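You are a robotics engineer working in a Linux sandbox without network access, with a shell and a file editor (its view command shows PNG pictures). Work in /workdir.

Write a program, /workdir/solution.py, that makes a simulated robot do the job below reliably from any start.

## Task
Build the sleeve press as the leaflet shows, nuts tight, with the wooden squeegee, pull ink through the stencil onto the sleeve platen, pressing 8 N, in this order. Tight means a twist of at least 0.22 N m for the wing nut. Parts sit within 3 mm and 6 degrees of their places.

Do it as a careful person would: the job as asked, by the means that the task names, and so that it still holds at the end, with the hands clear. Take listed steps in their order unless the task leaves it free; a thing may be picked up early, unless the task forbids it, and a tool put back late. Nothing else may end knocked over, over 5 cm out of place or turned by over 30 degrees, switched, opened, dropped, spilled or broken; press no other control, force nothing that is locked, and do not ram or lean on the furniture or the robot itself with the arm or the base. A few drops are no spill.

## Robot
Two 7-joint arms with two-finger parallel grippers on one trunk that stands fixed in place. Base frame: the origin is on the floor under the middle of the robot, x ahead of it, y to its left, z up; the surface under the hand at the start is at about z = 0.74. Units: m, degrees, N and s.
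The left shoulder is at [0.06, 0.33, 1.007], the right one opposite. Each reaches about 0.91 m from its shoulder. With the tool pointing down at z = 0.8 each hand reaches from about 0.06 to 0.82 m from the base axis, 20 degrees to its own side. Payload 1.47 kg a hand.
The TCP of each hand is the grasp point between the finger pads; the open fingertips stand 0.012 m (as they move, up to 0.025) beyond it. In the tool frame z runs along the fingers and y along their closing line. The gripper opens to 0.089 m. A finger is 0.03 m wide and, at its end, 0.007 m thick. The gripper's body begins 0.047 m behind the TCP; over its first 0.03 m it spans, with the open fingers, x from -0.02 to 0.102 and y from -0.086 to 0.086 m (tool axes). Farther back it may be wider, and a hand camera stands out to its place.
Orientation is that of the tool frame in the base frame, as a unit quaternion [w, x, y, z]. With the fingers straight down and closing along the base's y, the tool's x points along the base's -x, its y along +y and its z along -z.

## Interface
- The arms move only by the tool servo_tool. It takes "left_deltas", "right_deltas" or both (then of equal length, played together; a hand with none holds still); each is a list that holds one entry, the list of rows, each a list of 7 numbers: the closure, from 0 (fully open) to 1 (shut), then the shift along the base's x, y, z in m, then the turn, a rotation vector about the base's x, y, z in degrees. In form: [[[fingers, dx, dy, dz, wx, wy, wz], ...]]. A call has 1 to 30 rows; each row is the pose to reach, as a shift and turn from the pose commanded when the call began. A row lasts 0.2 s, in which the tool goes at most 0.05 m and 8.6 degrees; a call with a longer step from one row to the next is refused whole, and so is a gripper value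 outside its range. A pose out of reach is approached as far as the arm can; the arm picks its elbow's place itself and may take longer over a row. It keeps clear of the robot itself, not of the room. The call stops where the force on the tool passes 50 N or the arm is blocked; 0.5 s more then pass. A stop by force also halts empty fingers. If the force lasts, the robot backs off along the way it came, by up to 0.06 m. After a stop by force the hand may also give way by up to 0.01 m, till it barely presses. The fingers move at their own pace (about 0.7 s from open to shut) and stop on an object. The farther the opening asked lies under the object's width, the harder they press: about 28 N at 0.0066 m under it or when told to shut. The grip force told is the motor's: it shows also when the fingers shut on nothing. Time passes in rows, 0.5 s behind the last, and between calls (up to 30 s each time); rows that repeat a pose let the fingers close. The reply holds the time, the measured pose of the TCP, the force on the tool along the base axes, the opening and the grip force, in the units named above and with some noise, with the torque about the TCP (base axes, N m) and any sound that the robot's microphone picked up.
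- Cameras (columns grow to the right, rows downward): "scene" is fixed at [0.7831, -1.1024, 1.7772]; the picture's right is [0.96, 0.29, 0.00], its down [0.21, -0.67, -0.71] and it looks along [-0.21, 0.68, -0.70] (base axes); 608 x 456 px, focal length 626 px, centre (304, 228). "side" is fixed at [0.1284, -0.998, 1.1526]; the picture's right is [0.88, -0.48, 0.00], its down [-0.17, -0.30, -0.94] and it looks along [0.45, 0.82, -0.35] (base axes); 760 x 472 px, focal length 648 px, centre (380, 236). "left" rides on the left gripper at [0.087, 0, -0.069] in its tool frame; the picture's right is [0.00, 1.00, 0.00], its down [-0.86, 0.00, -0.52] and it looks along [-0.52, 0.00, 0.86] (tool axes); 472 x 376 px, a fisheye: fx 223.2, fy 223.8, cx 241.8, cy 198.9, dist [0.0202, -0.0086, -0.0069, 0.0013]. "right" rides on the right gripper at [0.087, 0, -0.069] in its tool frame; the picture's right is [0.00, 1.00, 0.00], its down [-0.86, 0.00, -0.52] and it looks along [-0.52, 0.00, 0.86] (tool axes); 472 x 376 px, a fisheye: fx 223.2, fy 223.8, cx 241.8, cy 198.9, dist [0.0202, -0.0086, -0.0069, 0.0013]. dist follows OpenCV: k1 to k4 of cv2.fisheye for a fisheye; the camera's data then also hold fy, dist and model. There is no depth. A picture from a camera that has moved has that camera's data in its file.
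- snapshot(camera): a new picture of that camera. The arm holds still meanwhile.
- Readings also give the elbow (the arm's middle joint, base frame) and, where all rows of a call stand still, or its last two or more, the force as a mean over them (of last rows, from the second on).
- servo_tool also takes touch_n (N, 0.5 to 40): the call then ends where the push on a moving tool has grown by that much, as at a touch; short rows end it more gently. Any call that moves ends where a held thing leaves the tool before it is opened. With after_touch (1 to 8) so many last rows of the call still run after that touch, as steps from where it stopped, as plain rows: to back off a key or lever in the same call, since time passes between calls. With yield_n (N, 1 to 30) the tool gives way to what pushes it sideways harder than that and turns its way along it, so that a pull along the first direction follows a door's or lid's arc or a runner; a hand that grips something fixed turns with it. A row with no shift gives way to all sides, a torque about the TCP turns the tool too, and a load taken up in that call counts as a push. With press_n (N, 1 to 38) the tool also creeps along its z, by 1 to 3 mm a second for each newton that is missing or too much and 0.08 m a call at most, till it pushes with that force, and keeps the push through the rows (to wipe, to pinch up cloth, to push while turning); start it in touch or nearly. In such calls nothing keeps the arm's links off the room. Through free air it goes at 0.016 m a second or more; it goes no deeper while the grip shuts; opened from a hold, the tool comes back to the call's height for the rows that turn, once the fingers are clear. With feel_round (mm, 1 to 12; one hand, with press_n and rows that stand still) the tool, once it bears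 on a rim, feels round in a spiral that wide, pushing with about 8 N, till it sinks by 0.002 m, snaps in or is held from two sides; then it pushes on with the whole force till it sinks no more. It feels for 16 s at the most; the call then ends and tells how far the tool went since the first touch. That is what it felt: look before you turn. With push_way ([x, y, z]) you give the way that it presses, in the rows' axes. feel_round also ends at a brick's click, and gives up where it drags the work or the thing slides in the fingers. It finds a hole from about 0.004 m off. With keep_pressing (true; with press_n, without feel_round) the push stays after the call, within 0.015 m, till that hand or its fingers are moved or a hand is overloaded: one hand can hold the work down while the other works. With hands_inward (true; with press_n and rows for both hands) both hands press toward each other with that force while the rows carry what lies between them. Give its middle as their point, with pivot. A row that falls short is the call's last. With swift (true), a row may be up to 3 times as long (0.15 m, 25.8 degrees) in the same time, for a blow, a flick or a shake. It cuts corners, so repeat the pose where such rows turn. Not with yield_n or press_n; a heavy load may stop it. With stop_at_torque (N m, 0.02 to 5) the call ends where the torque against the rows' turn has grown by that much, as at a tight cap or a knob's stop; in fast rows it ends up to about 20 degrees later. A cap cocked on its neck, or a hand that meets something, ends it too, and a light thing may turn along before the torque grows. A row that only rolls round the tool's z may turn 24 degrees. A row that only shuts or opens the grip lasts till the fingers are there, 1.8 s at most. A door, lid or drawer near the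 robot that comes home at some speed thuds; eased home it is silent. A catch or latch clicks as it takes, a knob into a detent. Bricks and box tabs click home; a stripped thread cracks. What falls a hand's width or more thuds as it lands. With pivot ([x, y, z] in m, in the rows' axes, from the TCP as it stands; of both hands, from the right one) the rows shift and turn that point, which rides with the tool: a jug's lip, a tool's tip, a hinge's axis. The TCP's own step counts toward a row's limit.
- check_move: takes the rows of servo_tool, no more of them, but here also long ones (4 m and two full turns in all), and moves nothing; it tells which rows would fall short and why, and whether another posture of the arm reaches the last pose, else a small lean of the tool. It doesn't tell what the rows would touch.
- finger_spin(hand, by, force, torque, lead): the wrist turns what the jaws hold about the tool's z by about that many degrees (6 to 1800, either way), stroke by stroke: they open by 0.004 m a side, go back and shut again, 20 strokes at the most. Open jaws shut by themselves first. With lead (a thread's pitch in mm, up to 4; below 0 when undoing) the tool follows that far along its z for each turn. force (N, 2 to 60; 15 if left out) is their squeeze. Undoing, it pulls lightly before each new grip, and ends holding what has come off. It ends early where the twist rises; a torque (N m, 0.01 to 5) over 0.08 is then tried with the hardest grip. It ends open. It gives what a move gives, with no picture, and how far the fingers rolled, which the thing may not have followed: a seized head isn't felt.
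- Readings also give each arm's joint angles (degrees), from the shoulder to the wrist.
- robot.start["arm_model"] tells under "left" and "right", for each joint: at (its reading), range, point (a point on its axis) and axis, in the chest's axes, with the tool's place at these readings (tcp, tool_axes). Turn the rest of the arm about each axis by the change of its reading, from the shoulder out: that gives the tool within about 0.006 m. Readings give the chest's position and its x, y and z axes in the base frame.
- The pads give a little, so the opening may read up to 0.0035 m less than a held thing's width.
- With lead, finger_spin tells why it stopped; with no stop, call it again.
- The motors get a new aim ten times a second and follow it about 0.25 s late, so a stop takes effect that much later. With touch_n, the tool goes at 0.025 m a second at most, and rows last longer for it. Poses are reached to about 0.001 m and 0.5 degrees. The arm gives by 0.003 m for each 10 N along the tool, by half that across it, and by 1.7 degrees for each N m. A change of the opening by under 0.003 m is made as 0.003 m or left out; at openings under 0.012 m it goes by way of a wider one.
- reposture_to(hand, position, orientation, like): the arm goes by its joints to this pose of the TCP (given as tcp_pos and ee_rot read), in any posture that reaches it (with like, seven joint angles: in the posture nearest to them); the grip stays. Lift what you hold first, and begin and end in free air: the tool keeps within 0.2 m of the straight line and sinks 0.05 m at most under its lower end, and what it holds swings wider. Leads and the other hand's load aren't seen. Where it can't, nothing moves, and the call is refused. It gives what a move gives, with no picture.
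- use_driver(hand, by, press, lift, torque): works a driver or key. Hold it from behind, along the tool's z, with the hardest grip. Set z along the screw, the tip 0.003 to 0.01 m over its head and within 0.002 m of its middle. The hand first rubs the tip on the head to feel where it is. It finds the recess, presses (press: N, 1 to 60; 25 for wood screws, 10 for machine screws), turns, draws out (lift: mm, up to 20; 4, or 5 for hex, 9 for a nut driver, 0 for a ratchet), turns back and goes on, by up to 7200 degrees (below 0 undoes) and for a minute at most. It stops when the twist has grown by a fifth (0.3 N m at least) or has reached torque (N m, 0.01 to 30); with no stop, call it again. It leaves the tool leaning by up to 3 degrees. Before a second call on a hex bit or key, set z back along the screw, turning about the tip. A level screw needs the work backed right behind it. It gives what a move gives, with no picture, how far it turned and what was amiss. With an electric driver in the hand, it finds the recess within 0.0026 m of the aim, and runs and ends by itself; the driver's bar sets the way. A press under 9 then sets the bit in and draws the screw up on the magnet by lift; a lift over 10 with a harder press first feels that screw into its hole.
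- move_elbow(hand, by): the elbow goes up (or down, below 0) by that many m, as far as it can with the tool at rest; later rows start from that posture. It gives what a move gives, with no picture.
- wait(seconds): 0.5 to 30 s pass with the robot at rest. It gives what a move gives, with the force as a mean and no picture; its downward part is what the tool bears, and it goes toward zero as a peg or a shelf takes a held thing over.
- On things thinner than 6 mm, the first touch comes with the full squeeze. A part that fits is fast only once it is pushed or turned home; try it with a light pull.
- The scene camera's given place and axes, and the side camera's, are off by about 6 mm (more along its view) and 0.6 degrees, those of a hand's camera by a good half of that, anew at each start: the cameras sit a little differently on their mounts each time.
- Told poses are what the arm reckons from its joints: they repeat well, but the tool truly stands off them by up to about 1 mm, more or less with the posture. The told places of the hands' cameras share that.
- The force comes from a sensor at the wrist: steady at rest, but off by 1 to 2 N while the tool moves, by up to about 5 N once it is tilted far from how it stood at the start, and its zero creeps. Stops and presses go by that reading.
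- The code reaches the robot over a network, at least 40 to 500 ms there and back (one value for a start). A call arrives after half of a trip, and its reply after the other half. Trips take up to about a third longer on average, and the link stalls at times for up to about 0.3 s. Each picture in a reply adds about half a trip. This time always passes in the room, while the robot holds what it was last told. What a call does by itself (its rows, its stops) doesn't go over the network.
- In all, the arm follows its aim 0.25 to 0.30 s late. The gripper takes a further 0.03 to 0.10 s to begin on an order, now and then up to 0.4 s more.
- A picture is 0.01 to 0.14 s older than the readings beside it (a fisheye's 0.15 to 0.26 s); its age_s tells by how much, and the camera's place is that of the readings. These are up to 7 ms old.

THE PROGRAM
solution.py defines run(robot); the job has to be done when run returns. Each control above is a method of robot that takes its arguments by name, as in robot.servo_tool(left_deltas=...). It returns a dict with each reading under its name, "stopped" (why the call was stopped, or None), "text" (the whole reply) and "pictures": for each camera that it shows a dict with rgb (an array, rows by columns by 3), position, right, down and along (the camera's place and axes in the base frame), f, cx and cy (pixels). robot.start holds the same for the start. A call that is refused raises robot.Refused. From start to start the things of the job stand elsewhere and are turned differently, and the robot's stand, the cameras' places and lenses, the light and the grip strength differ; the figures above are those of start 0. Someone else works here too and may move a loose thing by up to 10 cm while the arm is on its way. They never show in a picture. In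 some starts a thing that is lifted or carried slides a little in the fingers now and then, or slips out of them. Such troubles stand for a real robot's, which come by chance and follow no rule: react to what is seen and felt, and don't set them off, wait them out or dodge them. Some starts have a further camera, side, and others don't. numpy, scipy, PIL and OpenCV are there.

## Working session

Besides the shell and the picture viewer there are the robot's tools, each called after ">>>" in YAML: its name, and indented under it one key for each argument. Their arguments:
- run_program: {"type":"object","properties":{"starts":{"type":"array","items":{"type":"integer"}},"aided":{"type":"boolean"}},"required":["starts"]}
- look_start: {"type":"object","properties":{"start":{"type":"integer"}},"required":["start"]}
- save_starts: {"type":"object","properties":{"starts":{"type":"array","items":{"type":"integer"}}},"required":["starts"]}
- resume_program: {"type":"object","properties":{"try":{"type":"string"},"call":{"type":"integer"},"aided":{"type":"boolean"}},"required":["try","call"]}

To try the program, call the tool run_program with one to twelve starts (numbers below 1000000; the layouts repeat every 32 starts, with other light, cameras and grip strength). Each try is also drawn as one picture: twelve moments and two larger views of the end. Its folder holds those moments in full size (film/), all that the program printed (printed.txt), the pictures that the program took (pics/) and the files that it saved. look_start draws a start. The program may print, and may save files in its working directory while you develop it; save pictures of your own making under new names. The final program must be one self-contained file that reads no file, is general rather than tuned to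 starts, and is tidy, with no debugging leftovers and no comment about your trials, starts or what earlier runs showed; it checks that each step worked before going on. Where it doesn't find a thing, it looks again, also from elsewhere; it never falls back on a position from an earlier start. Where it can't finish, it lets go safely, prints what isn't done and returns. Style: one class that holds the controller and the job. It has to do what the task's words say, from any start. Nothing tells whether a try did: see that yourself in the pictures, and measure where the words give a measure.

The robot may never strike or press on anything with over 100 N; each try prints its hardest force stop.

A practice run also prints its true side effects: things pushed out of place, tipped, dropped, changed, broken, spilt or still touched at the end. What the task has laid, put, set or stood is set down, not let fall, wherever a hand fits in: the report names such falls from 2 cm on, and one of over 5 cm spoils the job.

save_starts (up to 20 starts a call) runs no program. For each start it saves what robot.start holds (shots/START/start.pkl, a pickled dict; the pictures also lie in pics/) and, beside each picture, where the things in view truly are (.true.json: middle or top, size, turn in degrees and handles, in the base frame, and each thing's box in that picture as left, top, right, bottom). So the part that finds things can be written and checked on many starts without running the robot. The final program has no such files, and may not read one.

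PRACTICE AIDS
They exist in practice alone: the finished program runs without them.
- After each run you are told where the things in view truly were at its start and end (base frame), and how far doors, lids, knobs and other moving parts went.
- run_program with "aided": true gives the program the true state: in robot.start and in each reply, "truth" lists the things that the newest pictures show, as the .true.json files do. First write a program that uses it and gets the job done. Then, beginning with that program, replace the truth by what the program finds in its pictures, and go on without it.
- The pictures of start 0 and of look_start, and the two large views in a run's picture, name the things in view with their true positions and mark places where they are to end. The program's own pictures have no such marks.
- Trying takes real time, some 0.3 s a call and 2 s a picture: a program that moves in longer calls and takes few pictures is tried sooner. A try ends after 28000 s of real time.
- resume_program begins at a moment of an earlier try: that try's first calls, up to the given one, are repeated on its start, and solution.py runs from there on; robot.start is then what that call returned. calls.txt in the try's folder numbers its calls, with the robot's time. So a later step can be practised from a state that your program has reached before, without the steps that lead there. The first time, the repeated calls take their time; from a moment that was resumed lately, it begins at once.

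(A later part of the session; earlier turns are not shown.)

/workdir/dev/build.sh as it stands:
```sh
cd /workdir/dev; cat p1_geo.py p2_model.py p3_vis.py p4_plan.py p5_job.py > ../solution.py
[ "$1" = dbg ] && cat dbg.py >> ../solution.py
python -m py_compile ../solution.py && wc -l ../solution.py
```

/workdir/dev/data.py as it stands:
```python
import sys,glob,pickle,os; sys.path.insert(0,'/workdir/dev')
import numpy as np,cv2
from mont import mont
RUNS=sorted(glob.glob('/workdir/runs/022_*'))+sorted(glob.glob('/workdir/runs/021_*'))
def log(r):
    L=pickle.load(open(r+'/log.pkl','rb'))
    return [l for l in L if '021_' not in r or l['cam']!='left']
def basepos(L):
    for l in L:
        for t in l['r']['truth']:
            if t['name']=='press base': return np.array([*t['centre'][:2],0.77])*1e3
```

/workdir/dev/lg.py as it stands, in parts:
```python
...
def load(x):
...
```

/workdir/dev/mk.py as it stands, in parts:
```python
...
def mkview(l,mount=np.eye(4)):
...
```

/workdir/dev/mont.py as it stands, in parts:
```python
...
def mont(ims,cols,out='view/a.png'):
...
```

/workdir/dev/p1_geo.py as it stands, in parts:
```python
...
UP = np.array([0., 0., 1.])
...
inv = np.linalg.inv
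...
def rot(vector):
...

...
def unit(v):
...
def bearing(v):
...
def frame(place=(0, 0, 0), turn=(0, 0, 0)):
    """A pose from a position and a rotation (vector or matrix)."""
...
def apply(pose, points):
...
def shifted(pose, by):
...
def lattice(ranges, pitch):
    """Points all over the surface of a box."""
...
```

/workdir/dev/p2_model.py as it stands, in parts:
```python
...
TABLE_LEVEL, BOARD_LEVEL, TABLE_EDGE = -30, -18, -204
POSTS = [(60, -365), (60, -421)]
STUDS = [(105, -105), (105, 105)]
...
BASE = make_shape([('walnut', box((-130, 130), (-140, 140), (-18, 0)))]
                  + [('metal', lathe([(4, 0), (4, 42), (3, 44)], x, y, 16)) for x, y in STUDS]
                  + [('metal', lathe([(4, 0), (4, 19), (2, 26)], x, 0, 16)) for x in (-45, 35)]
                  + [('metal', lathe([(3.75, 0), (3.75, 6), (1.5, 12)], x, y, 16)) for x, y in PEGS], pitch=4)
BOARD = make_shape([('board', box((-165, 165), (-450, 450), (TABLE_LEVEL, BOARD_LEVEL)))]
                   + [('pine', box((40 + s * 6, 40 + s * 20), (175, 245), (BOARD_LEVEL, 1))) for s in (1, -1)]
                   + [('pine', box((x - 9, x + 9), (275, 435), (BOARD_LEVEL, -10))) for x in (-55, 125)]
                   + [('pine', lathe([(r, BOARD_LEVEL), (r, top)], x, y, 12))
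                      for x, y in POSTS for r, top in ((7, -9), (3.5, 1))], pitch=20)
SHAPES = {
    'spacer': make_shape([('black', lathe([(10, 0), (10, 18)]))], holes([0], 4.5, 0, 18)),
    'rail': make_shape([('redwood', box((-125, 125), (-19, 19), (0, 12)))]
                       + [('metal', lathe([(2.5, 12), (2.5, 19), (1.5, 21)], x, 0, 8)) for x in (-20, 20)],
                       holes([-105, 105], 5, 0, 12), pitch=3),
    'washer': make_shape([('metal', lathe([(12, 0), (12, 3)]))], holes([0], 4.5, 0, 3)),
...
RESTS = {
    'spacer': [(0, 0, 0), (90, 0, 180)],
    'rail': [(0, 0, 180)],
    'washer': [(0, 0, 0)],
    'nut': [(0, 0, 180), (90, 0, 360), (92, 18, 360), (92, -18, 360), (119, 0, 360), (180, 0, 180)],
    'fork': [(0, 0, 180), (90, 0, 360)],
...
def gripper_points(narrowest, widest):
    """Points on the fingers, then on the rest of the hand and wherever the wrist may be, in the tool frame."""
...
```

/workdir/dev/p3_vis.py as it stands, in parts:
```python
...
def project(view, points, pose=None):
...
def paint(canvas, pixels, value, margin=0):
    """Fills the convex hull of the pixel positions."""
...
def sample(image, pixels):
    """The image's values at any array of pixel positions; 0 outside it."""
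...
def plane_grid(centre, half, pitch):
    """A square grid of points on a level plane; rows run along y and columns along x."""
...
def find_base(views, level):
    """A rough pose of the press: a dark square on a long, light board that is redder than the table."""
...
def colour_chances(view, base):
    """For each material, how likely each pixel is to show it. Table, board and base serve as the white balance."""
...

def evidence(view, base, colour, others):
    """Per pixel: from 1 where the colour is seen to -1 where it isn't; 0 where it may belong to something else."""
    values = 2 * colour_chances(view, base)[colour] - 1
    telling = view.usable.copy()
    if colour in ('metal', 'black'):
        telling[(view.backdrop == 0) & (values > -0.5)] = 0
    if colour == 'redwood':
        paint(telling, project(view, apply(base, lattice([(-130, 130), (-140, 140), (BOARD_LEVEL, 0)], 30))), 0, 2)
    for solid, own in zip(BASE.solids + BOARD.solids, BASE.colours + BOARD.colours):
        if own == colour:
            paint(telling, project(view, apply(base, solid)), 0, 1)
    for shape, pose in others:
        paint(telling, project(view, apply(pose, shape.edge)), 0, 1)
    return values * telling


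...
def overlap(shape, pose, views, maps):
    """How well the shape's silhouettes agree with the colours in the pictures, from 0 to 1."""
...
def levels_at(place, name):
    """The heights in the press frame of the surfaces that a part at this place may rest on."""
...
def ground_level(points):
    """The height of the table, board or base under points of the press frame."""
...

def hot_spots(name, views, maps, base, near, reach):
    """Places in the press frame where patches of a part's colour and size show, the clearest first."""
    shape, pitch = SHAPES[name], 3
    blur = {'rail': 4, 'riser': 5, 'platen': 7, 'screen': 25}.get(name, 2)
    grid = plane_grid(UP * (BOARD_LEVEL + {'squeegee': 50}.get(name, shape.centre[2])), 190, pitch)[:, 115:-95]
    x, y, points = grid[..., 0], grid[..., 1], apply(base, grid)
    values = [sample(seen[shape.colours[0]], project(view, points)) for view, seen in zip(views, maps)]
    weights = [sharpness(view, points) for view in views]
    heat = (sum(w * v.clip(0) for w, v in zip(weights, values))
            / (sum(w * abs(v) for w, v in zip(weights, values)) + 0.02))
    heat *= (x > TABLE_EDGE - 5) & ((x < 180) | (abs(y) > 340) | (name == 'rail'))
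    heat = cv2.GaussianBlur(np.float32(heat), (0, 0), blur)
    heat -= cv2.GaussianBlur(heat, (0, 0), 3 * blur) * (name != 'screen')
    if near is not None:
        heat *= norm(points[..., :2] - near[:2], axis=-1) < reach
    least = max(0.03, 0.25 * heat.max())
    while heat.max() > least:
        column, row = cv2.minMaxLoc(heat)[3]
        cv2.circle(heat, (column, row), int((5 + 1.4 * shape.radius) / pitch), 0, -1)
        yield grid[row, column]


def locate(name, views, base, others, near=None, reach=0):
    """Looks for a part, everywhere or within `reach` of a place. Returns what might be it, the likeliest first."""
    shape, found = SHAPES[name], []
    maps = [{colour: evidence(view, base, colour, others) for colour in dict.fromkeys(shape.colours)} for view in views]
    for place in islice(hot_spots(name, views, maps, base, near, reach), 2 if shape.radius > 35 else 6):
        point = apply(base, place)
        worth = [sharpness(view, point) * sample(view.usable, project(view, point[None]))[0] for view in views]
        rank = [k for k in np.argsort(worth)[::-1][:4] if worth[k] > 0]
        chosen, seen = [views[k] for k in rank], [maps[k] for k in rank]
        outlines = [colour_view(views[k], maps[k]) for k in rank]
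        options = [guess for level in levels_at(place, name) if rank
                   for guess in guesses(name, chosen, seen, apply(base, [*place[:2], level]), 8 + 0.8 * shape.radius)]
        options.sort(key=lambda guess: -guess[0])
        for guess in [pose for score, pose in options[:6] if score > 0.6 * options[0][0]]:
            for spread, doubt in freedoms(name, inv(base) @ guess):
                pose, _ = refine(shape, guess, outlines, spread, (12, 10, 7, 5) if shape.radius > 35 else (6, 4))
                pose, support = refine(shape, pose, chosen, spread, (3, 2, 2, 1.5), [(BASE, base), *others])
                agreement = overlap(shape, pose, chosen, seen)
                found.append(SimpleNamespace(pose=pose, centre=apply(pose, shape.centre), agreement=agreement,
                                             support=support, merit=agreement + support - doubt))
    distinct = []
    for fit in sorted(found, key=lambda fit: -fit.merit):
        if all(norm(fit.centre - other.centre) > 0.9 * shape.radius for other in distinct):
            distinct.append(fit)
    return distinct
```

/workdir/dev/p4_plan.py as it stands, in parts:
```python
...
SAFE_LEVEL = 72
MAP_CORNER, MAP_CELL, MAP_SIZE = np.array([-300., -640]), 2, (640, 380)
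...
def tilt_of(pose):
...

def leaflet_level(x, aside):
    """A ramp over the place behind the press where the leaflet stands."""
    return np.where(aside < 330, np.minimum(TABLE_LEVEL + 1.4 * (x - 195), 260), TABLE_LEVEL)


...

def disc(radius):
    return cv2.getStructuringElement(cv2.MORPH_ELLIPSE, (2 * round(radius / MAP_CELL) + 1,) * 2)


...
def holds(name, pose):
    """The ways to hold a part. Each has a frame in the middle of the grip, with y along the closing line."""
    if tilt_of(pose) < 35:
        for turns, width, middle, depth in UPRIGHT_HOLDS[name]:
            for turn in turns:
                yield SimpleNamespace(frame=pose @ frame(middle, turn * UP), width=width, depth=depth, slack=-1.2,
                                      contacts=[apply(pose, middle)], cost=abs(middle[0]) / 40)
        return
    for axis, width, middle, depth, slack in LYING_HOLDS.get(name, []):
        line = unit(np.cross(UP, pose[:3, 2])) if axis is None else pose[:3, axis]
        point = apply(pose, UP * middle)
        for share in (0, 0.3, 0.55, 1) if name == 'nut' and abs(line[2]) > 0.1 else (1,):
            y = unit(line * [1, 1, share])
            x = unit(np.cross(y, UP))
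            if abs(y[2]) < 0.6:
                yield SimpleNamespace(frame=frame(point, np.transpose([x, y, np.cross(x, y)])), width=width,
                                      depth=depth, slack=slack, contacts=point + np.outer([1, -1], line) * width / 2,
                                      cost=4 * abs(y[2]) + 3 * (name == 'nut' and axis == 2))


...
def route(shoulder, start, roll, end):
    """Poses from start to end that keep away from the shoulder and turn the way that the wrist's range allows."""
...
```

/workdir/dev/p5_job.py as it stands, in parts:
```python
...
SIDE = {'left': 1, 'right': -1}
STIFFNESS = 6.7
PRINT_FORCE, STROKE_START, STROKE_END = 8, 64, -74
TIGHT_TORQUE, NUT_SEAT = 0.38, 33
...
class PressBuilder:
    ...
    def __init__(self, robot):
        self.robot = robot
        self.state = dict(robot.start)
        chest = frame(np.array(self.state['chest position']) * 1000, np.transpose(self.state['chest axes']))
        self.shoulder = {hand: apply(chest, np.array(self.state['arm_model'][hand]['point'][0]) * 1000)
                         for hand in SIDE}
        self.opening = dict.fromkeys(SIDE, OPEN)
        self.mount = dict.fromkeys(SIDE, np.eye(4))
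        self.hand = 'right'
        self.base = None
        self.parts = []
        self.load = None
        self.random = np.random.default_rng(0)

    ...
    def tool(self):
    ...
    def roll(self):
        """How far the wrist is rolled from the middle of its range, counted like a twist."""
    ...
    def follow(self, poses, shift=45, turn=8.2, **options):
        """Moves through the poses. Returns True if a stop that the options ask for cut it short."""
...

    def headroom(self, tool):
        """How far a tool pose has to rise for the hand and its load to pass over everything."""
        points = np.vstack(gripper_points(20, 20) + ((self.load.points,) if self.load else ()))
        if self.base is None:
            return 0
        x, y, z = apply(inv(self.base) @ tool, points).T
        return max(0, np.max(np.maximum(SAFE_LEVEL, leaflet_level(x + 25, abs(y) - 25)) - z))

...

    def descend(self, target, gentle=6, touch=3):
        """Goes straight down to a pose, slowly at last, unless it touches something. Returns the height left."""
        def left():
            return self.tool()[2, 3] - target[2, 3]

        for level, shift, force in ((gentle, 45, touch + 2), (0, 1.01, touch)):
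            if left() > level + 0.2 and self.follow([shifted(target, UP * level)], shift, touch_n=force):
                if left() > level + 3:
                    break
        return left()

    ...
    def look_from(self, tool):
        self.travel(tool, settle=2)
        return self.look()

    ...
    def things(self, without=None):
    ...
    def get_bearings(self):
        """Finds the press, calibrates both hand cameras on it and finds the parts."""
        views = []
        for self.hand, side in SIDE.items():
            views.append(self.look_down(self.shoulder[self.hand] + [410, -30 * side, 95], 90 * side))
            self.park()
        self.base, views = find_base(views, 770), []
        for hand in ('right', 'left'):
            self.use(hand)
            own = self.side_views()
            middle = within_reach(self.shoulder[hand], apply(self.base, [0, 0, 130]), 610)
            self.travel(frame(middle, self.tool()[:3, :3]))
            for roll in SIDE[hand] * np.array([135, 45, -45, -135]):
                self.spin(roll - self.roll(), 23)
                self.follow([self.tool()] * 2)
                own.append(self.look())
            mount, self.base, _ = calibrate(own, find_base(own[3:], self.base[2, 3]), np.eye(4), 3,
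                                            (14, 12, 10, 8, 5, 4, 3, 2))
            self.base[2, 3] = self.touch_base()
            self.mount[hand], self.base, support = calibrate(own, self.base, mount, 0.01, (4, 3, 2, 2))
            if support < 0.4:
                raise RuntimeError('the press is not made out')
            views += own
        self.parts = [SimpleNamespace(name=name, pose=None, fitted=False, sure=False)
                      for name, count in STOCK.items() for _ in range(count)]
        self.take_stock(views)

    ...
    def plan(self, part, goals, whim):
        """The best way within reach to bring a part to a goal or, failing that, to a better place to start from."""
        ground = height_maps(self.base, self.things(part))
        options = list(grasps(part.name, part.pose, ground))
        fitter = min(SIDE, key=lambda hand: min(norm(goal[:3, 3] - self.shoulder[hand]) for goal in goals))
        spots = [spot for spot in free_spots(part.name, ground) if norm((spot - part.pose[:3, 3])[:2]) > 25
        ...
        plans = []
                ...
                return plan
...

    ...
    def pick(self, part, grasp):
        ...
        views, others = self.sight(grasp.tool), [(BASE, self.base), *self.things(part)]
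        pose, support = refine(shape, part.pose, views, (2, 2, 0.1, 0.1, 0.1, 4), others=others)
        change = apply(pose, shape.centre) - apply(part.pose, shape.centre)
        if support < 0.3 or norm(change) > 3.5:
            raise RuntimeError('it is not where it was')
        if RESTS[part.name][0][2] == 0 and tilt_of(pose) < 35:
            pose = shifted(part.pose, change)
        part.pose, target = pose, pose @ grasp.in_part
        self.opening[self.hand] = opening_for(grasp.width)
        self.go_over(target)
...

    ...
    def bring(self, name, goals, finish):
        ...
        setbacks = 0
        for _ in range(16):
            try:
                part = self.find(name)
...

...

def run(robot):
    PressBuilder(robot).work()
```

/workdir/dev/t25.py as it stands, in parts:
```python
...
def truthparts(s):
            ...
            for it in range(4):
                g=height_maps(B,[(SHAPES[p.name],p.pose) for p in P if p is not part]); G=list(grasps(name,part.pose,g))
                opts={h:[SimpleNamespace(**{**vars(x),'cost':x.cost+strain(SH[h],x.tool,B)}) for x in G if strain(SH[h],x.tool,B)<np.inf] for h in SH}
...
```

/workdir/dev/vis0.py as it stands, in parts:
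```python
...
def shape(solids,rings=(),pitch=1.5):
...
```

View /workdir/view/a.png

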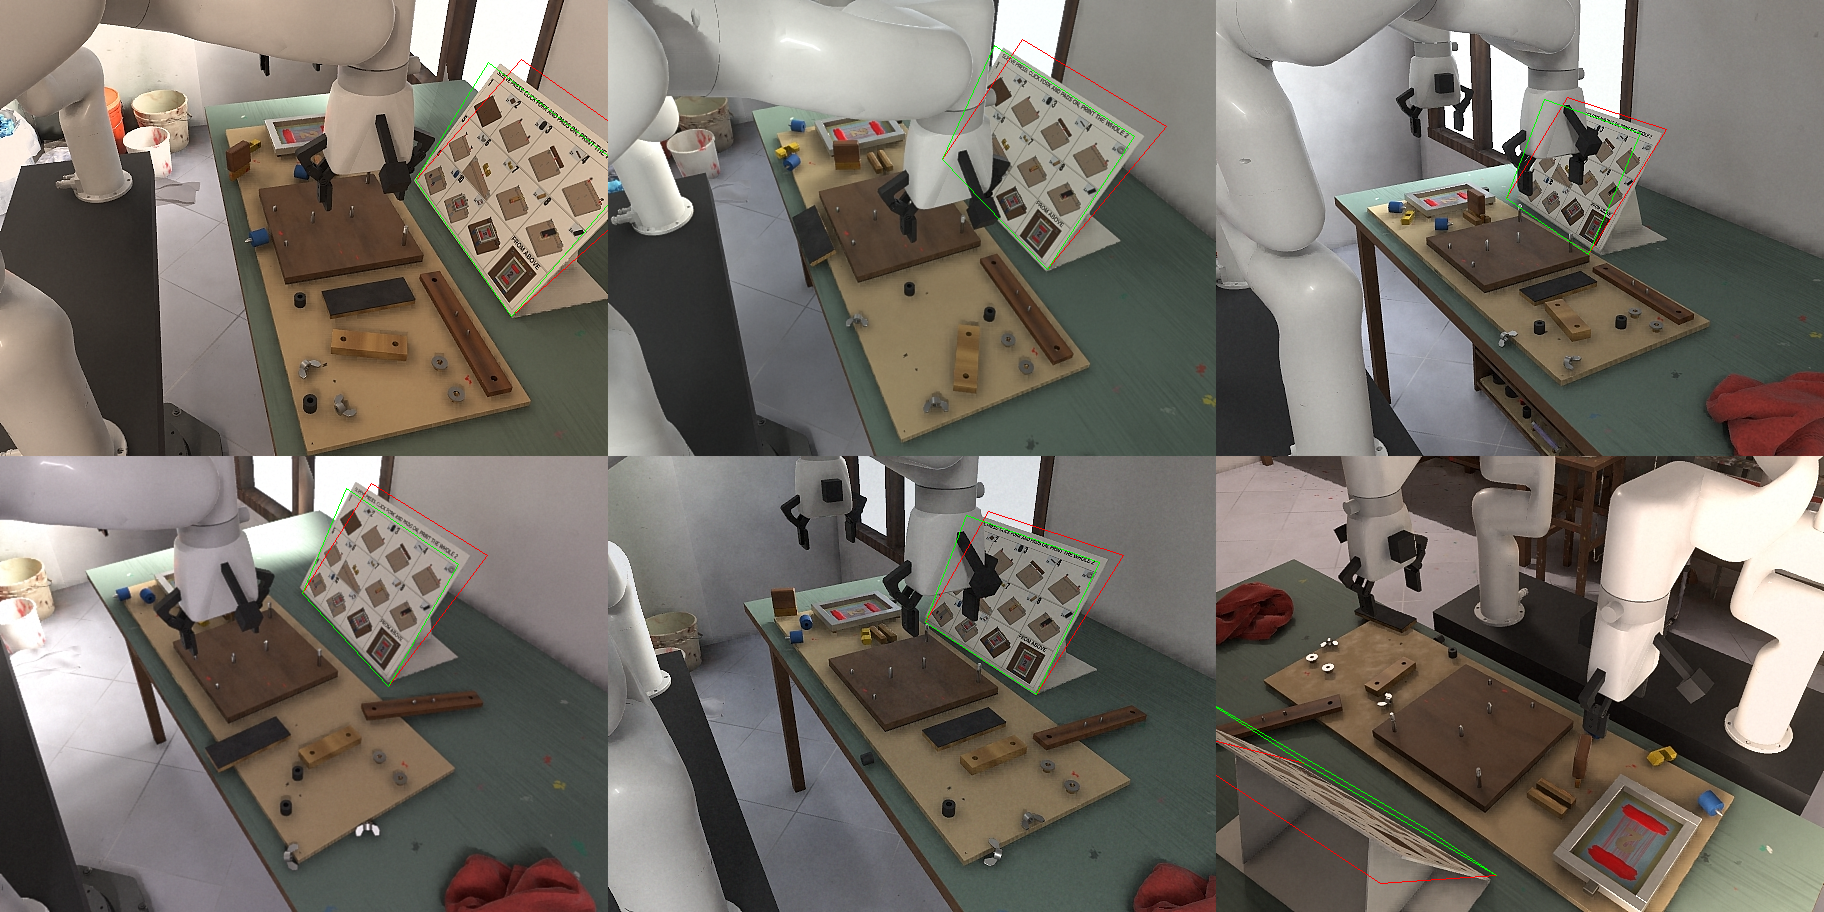

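```bash
cd /workdir/dev; python - <<'E'
from t25 import *
for s in range(32):
    B,P=truthparts(s); o=[]
    for p in P:
        Q=apply(inv(B)@p.pose,SHAPES[p.name].points)
        if p.name=='rail':
            e=apply(inv(B)@p.pose,[[-125,0,0],[125,0,0]])[:,:2].round().astype(int).tolist(); o.append(str(e))
        elif Q[:,0].max()>165: o.append(p.name+str(Q.mean(0).round()))
    print(s,B[:2,3].round().astype(int),*o,end='  |  ' if s%2==0 else '\n')
E
```

```text
0 [521 -90] [[108, -262], [339, -356]]  |  1 [571  10] [[125, -180], [125, -430]]
2 [421  60] [[125, -180], [125, -430]]  |  3 [471  60] [[125, -180], [125, -430]]
4 [521  60] [[125, -180], [125, -430]]  |  5 [571 -40] [[125, -180], [125, -430]]
6 [521  60] [[125, -180], [125, -430]]  |  7 [571  60] [[125, -180], [125, -430]]
8 [571  10] [[62, -285], [311, -272]]  |  9 [521  60] [[125, -180], [125, -430]]
10 [621 -40] [[125, -180], [125, -430]]  |  11 [471  60] spacer[ 199. -366.  -21.] [[125, -180], [125, -430]]
12 [521 -40] [[125, -180], [125, -430]]  |  13 [571 110] spacer[ 190. -388.  -21.] [[125, -180], [125, -430]]
14 [571 110] [[125, -180], [125, -430]]  |  15 [521  60] [[342, -276], [95, -311]]
16 [521 110] [[125, -180], [125, -430]]  |  17 [621 -90] [[125, -180], [125, -430]]
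18 [421  60] [[125, -180], [125, -430]]  |  19 [621  10] [[340, -345], [106, -259]]
20 [471 -90] [[125, -180], [125, -430]]  |  21 [571  60] [[125, -180], [125, -430]]
22 [571  10] [[65, -285], [313, -267]]  |  23 [571  60] [[90, -312], [339, -320]]
24 [571  10] [[125, -180], [125, -430]]  |  25 [571  60] [[125, -180], [125, -430]]
26 [571  10] [[125, -180], [125, -430]]  |  27 [421 -90] [[325, -385], [111, -257]]
28 [621  10] [[125, -180], [125, -430]]  |  29 [421  60] [[311, -254], [107, -398]]
30 [521  10] [[125, -180], [125, -430]]  |  31 [471  60] [[125, -180], [125, -430]]
```

```bash
cd /workdir/dev; python - <<'E'
s=open('p3_vis.py').read()
s=s.replace('''def evidence(view''','''def find_stand(views, base):
    """The pose of the leaflet's stand in the press frame: the wide oblong behind the board where no table shows."""
    pitch = 4
    grid = plane_grid(np.array([310., 0, TABLE_LEVEL]), 100, pitch)
    table = np.zeros(grid.shape[:2], np.float32)
    for view in views:
        pixels = project(view, apply(base, grid))
        table = np.maximum(table, sample(colour_chances(view, base)['table'] * view.usable, pixels))
    table = (2 * table - 1) * (grid[..., 0] > 172)
    best = -np.inf, None
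    for yaw in range(-12, 13, 2):
        x, y, _ = np.moveaxis(plane_grid(np.zeros(3), 65, pitch) @ rot([0, 0, yaw]), -1, 0)
        outside = np.maximum(-x - STAND_DEPTH / 2, abs(y) - STAND_WIDTH / 2)
        template = np.sign(outside) * (abs(outside) < 20) * (x < 0)
        _, top, _, (column, row) = cv2.minMaxLoc(cv2.matchTemplate(table, np.float32(template), cv2.TM_CCORR))
        if top > best[0]:
            best = top, frame(grid[row + 65, column + 65], [0, 0, yaw])
    return best[1]


def evidence(view''')
s=s.replace('''def hot_spots(''','''def settled(name, pose):
    """A fitted pose in the press frame, moved up or down onto the ground if that is close."""
    points = apply(pose, SHAPES[name].edge)
    gap = min([np.min(points[:, 2] - level) for level in (*levels_at(points.mean(0), name), ground_level(points))], key=abs)
    return shifted(pose, -UP * gap * (abs(gap) < 3.5))


def hot_spots(''')
s=s.replace('''                agreement = overlap(shape, pose, chosen, seen)
''','''                agreement = overlap(shape, pose, chosen, seen)
                pose = base @ settled(name, inv(base) @ pose)
''')
open('p3_vis.py','w').write(s)
s=open('p2_model.py').read()
s=s.replace('''POSTS = [''','''STAND_DEPTH, STAND_WIDTH, STAND_HEIGHT = 194, 420, 265
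POSTS = [''')
open('p2_model.py','w').write(s)
E
cat > t28.py <<'E'
from mk import *
CAL=pickle.load(open('cal.pkl','rb')); ims=[]
for r in RUNS[:12]:
    L=log(r); V=[mkview(l,CAL[(r,l['cam'])][0]) for l in L if l['tag'] in('survey','spin')]; B=CAL[(r,'right')][1]
    S=find_stand(V,B); T=[t for l in L for t in l['r']['truth'] if 'leaf' in t['name']]
    print(r[-3:],S[:2,3].round(),round(bearing(S[:3,0])),T and ((np.array(T[0]['centre'])*1e3-B[:3,3]).round()[:2],T[0]['yaw']+90))
    v=V[1]; im=v.image[...,::-1].astype('uint8').copy(); P=lattice([(-97,97),(-210,210),(0,0.1)],6); P=P[(abs(P[:,0])>96)|(abs(P[:,1])>209)]
    for p in project(v,apply(B@S,P)): cv2.circle(im,tuple(p.astype(int)),1,(0,0,255),-1)
    ims.append(im)
mont(ims,4)
E
python t28.py
```

```text
201 [326. -88.] 0 (array([321., -84.]), 0.0)
208 [306. -28.] 4 (array([300., -26.]), 4.0)
218 [326.  48.] 12 []
223 [318.  12.] 6 []
229 [326.  16.] 4 []
235 [330.  48.] 12 []
238 [306.  96.] -4 (array([299.,  96.]), -5.0)
243 [338.   0.] -6 (array([334.,   0.]), -6.0)
247 [298.  48.] 2 (array([290.,  49.]), 3.0)
251 [334.  24.] 6 (array([330.,  24.]), 6.0)
280 [330. -20.] 6 []
285 [310.  -8.] -2 (array([304.,  -9.]), -3.0)
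```

View /workdir/view/a.png

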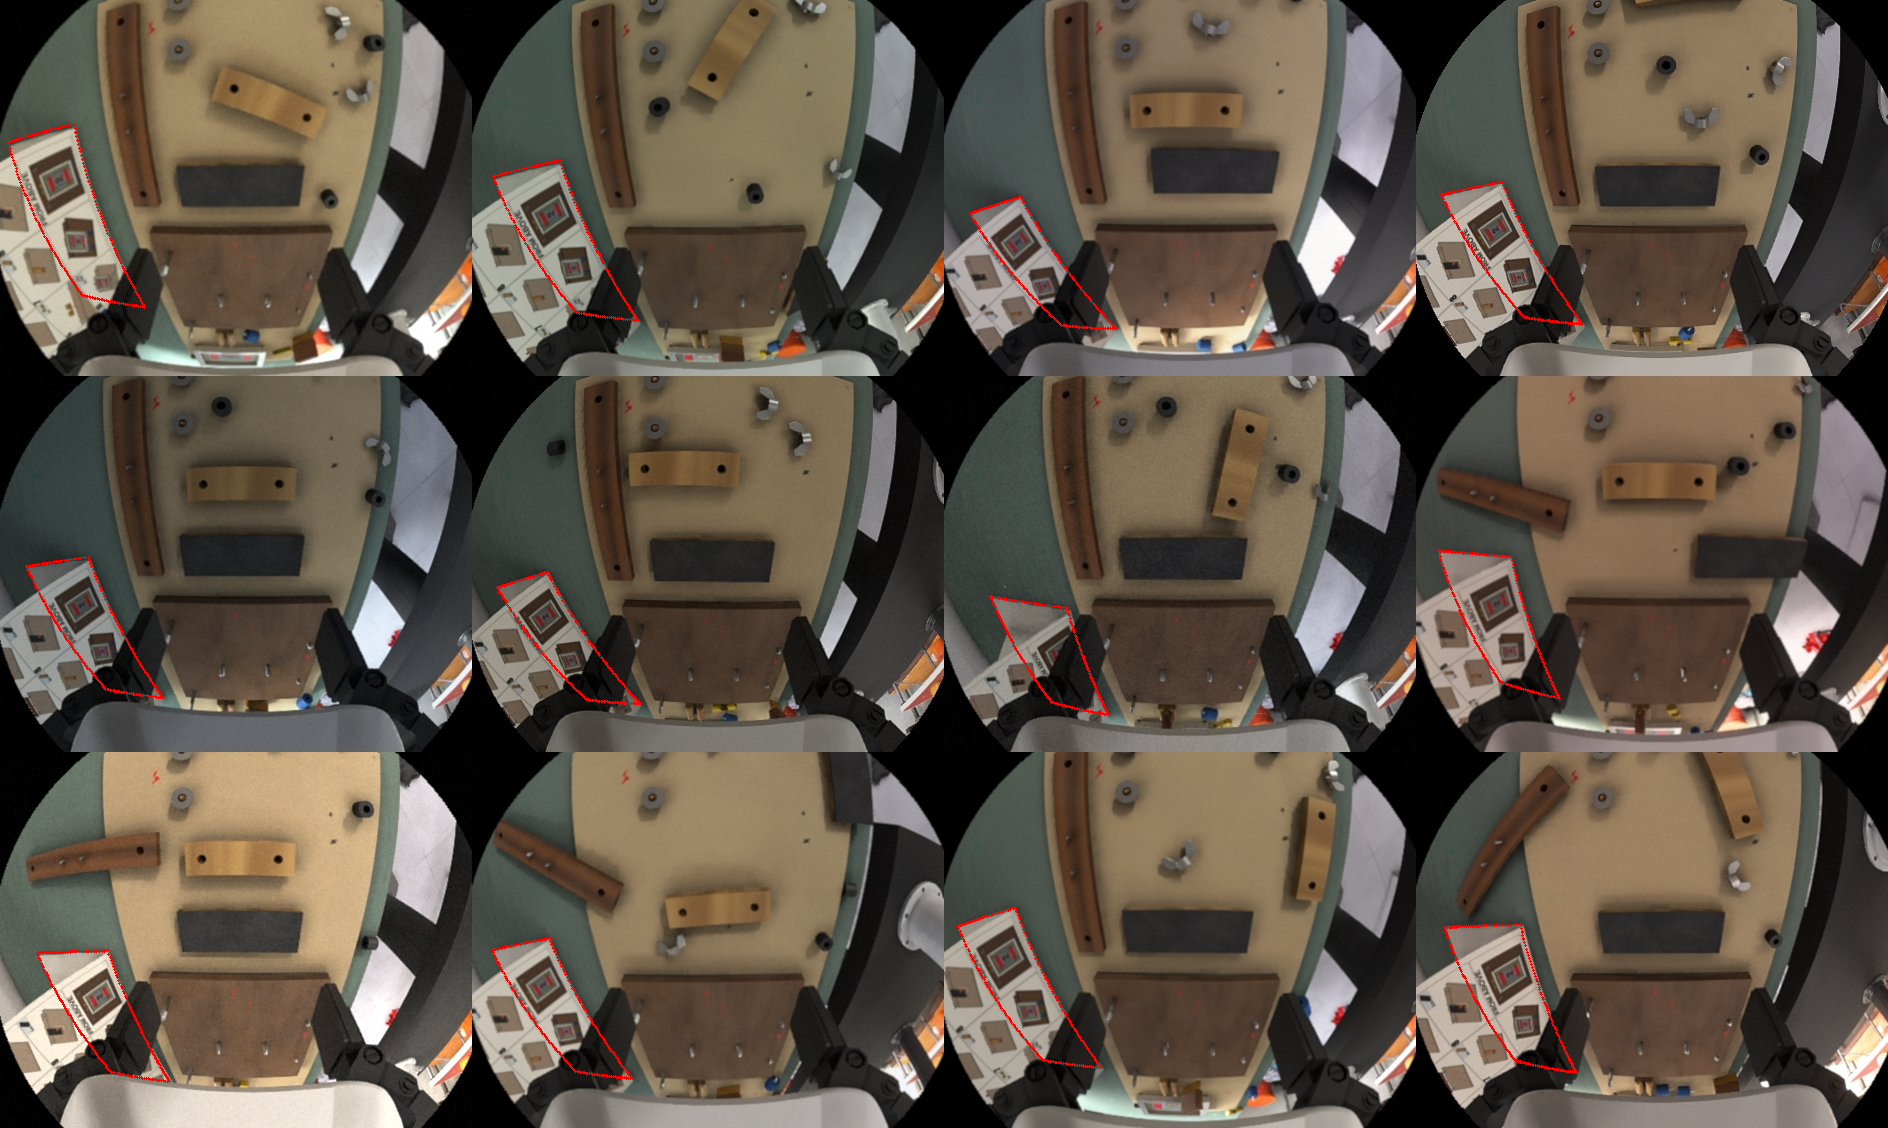

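```bash
cd /workdir/dev; python - <<'E'
s=open('p3_vis.py').read()
s=s.replace("range(-12, 13, 2):\n        x, y, _ = np.moveaxis(plane_grid(np.zeros(3), 65","range(-18, 19, 2):\n        x, y, _ = np.moveaxis(plane_grid(np.zeros(3), 65")
open('p3_vis.py','w').write(s)
s=open('p4_plan.py').read()
a=s.index("def leaflet_level"); b=s.index("def disc(")
s=s[:a]+'''def stand_level(stand, points, margin):
    """The height of the leaflet's stand, whose face leans back, within a margin of points of the press frame."""
    x, y, _ = np.moveaxis(apply(inv(stand), points), -1, 0)
    rise = np.clip(2 * (x + STAND_DEPTH / 2 + 8 + margin), 0, STAND_HEIGHT + margin)
    return TABLE_LEVEL + rise * (abs(y) < STAND_WIDTH / 2 + margin)


def height_maps(base, stand, things):
    """How high things stand over the press frame: exactly, with a narrow margin round them and with a wide one."""
    heights = np.full(MAP_SIZE, TABLE_LEVEL, np.float32)
    solids = [apply(inv(base) @ pose, solid) for shape, pose in [(BOARD, base), (BASE, base), *things]
              for solid in shape.solids]
    for solid in sorted(solids, key=lambda solid: solid[:, 2].max()):
        paint(heights, (solid[:, :2] - MAP_CORNER) / MAP_CELL, round(solid[:, 2].max(), 1))
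    y, x = np.indices(MAP_SIZE) * MAP_CELL + MAP_CORNER[::-1, None, None]
    heights = np.maximum(heights, np.float32(stand_level(stand, np.dstack([x, y, 0 * x]), 6)))
    return SimpleNamespace(base=base, back=inv(base), exact=heights, narrow=cv2.dilate(heights, disc(2)),
                           wide=cv2.dilate(heights, disc(8)))


'''+s[b:]
s=s.replace("cost=abs(middle[0]) / 40","cost=(middle[0] / 27) ** 2")
open('p4_plan.py','w').write(s)
s=open('p5_job.py').read()
a=s.index("    def headroom("); b=s.index("    def descend(")
s=s[:a]+'''    def bulk(self, tool):
        """Points of the hand and its load at a tool pose, in the press frame."""
        return apply(inv(self.base) @ tool, np.vstack(gripper_points(20, 20) + ((self.load.points,) if self.load else ())))

    def hover(self, tool):
        """The pose lifted to where the hand and its load pass over all parts."""
        return shifted(tool, UP * max(0, SAFE_LEVEL - self.bulk(tool)[:, 2].min()))

    def meets_stand(self, tool):
        points = self.bulk(tool)
        return np.any(points[:, 2] < stand_level(self.stand, points, 20))

    def drawn_back(self, tool, by):
        """The pose moved toward the robot; along the load if that points away from the robot."""
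        way = unit(tool[:3, 0] * [1, 1, 0]) if self.load else self.base[:3, 0]
        share = way @ self.base[:3, 0]
        return shifted(tool, -by * (way * np.sign(share) if abs(share) > 0.6 else self.base[:3, 0]))

    def rise(self):
        start = self.tool()
        height = self.hover(start)[2, 3] - start[2, 3]
        if height > 3:
            self.follow([shifted(start, UP * min(h, height)) for h in (3, 8, 16, 30, height)])

    def travel(self, target, settle=0):
        """Goes up and across to above a pose, round the leaflet's stand."""
        self.rise()
        start, end = self.tool(), self.hover(target)
        for back in range(0, 300, 30):
            first, last = self.drawn_back(start, back), self.drawn_back(end, back * self.meets_stand(end))
            path = [self.hover(pose) for pose in route(self.shoulder[self.hand], first, self.roll(), last)]
            if not any(self.meets_stand(pose) for pose in path):
                break
        self.follow([first] * (2 if back else 0) + path + [end] * (settle + bool(back)))

'''+s[b:]
s=s.replace('''        self.travel(tool, settle=2)
''','''        options = [self.drawn_back(self.hover(tool), back) for back in range(0, 300, 15)]
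        self.travel(next((pose for pose in options if not self.meets_stand(pose)), options[-1]), settle=2)
''')
s=s.replace('''        self.base = None
''','''        self.base = frame((520, 0, 770))
        self.stand = frame((500, 0, TABLE_LEVEL))
''')
s=s.replace('''        self.base, views = find_base(views, 770), []
''','''        self.base, views = find_base(views, self.base[2, 3]), []
        self.stand = frame((290, 0, TABLE_LEVEL))
''')
s=s.replace('''        self.parts = [SimpleNamespace(name''','''        self.stand = find_stand(views, self.base)
        self.parts = [SimpleNamespace(name''')
s=s.replace("height_maps(self.base, self.things(part))","height_maps(self.base, self.stand, self.things(part))")
s=s.replace('''(2, 2, 0.1, 0.1, 0.1, 4), others=others)
        change = apply(pose, shape.centre) - apply(part.pose, shape.centre)
''','''(2, 2, 1.5, 0.1, 0.1, 4), others=others)
        change = apply(pose, shape.centre) - apply(part.pose, shape.centre)
''')
s=s.replace('''        if RESTS[part.name][0][2] == 0 and tilt_of(pose) < 35:
            pose = shifted(part.pose, change)
        part.pose, target = pose, pose @ grasp.in_part
''','''        part.pose = shifted(pose, -UP * change[2])
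        target = part.pose @ grasp.in_part
''')
s=s.replace('''        for _ in range(16):
            try:''','''        for _ in range(ATTEMPTS):
            try:''')
s=s.replace("STIFFNESS = 6.7\n","STIFFNESS, ATTEMPTS = 6.7, 16\n")
open('p5_job.py','w').write(s)
s=open('dbg.py').read()
s=s.replace("def run(robot):","ATTEMPTS = 7\ndef run(robot):")
open('dbg.py','w').write(s)
s=open('t25.py').read()
s=s.replace("height_maps(B,","height_maps(B,frame((310,0,-30)),")
open('t25.py','w').write(s)
E
bash build.sh dbg; (for i in $(seq 1 40); do sleep 60; echo $(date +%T) $(free -m | sed -n 2p) $(uptime | sed 's/.*load/load/') $(ps aux | grep -c python); done > /tmp/mon.txt 2>&1 &)
```

```text
1547 ../solution.py
```

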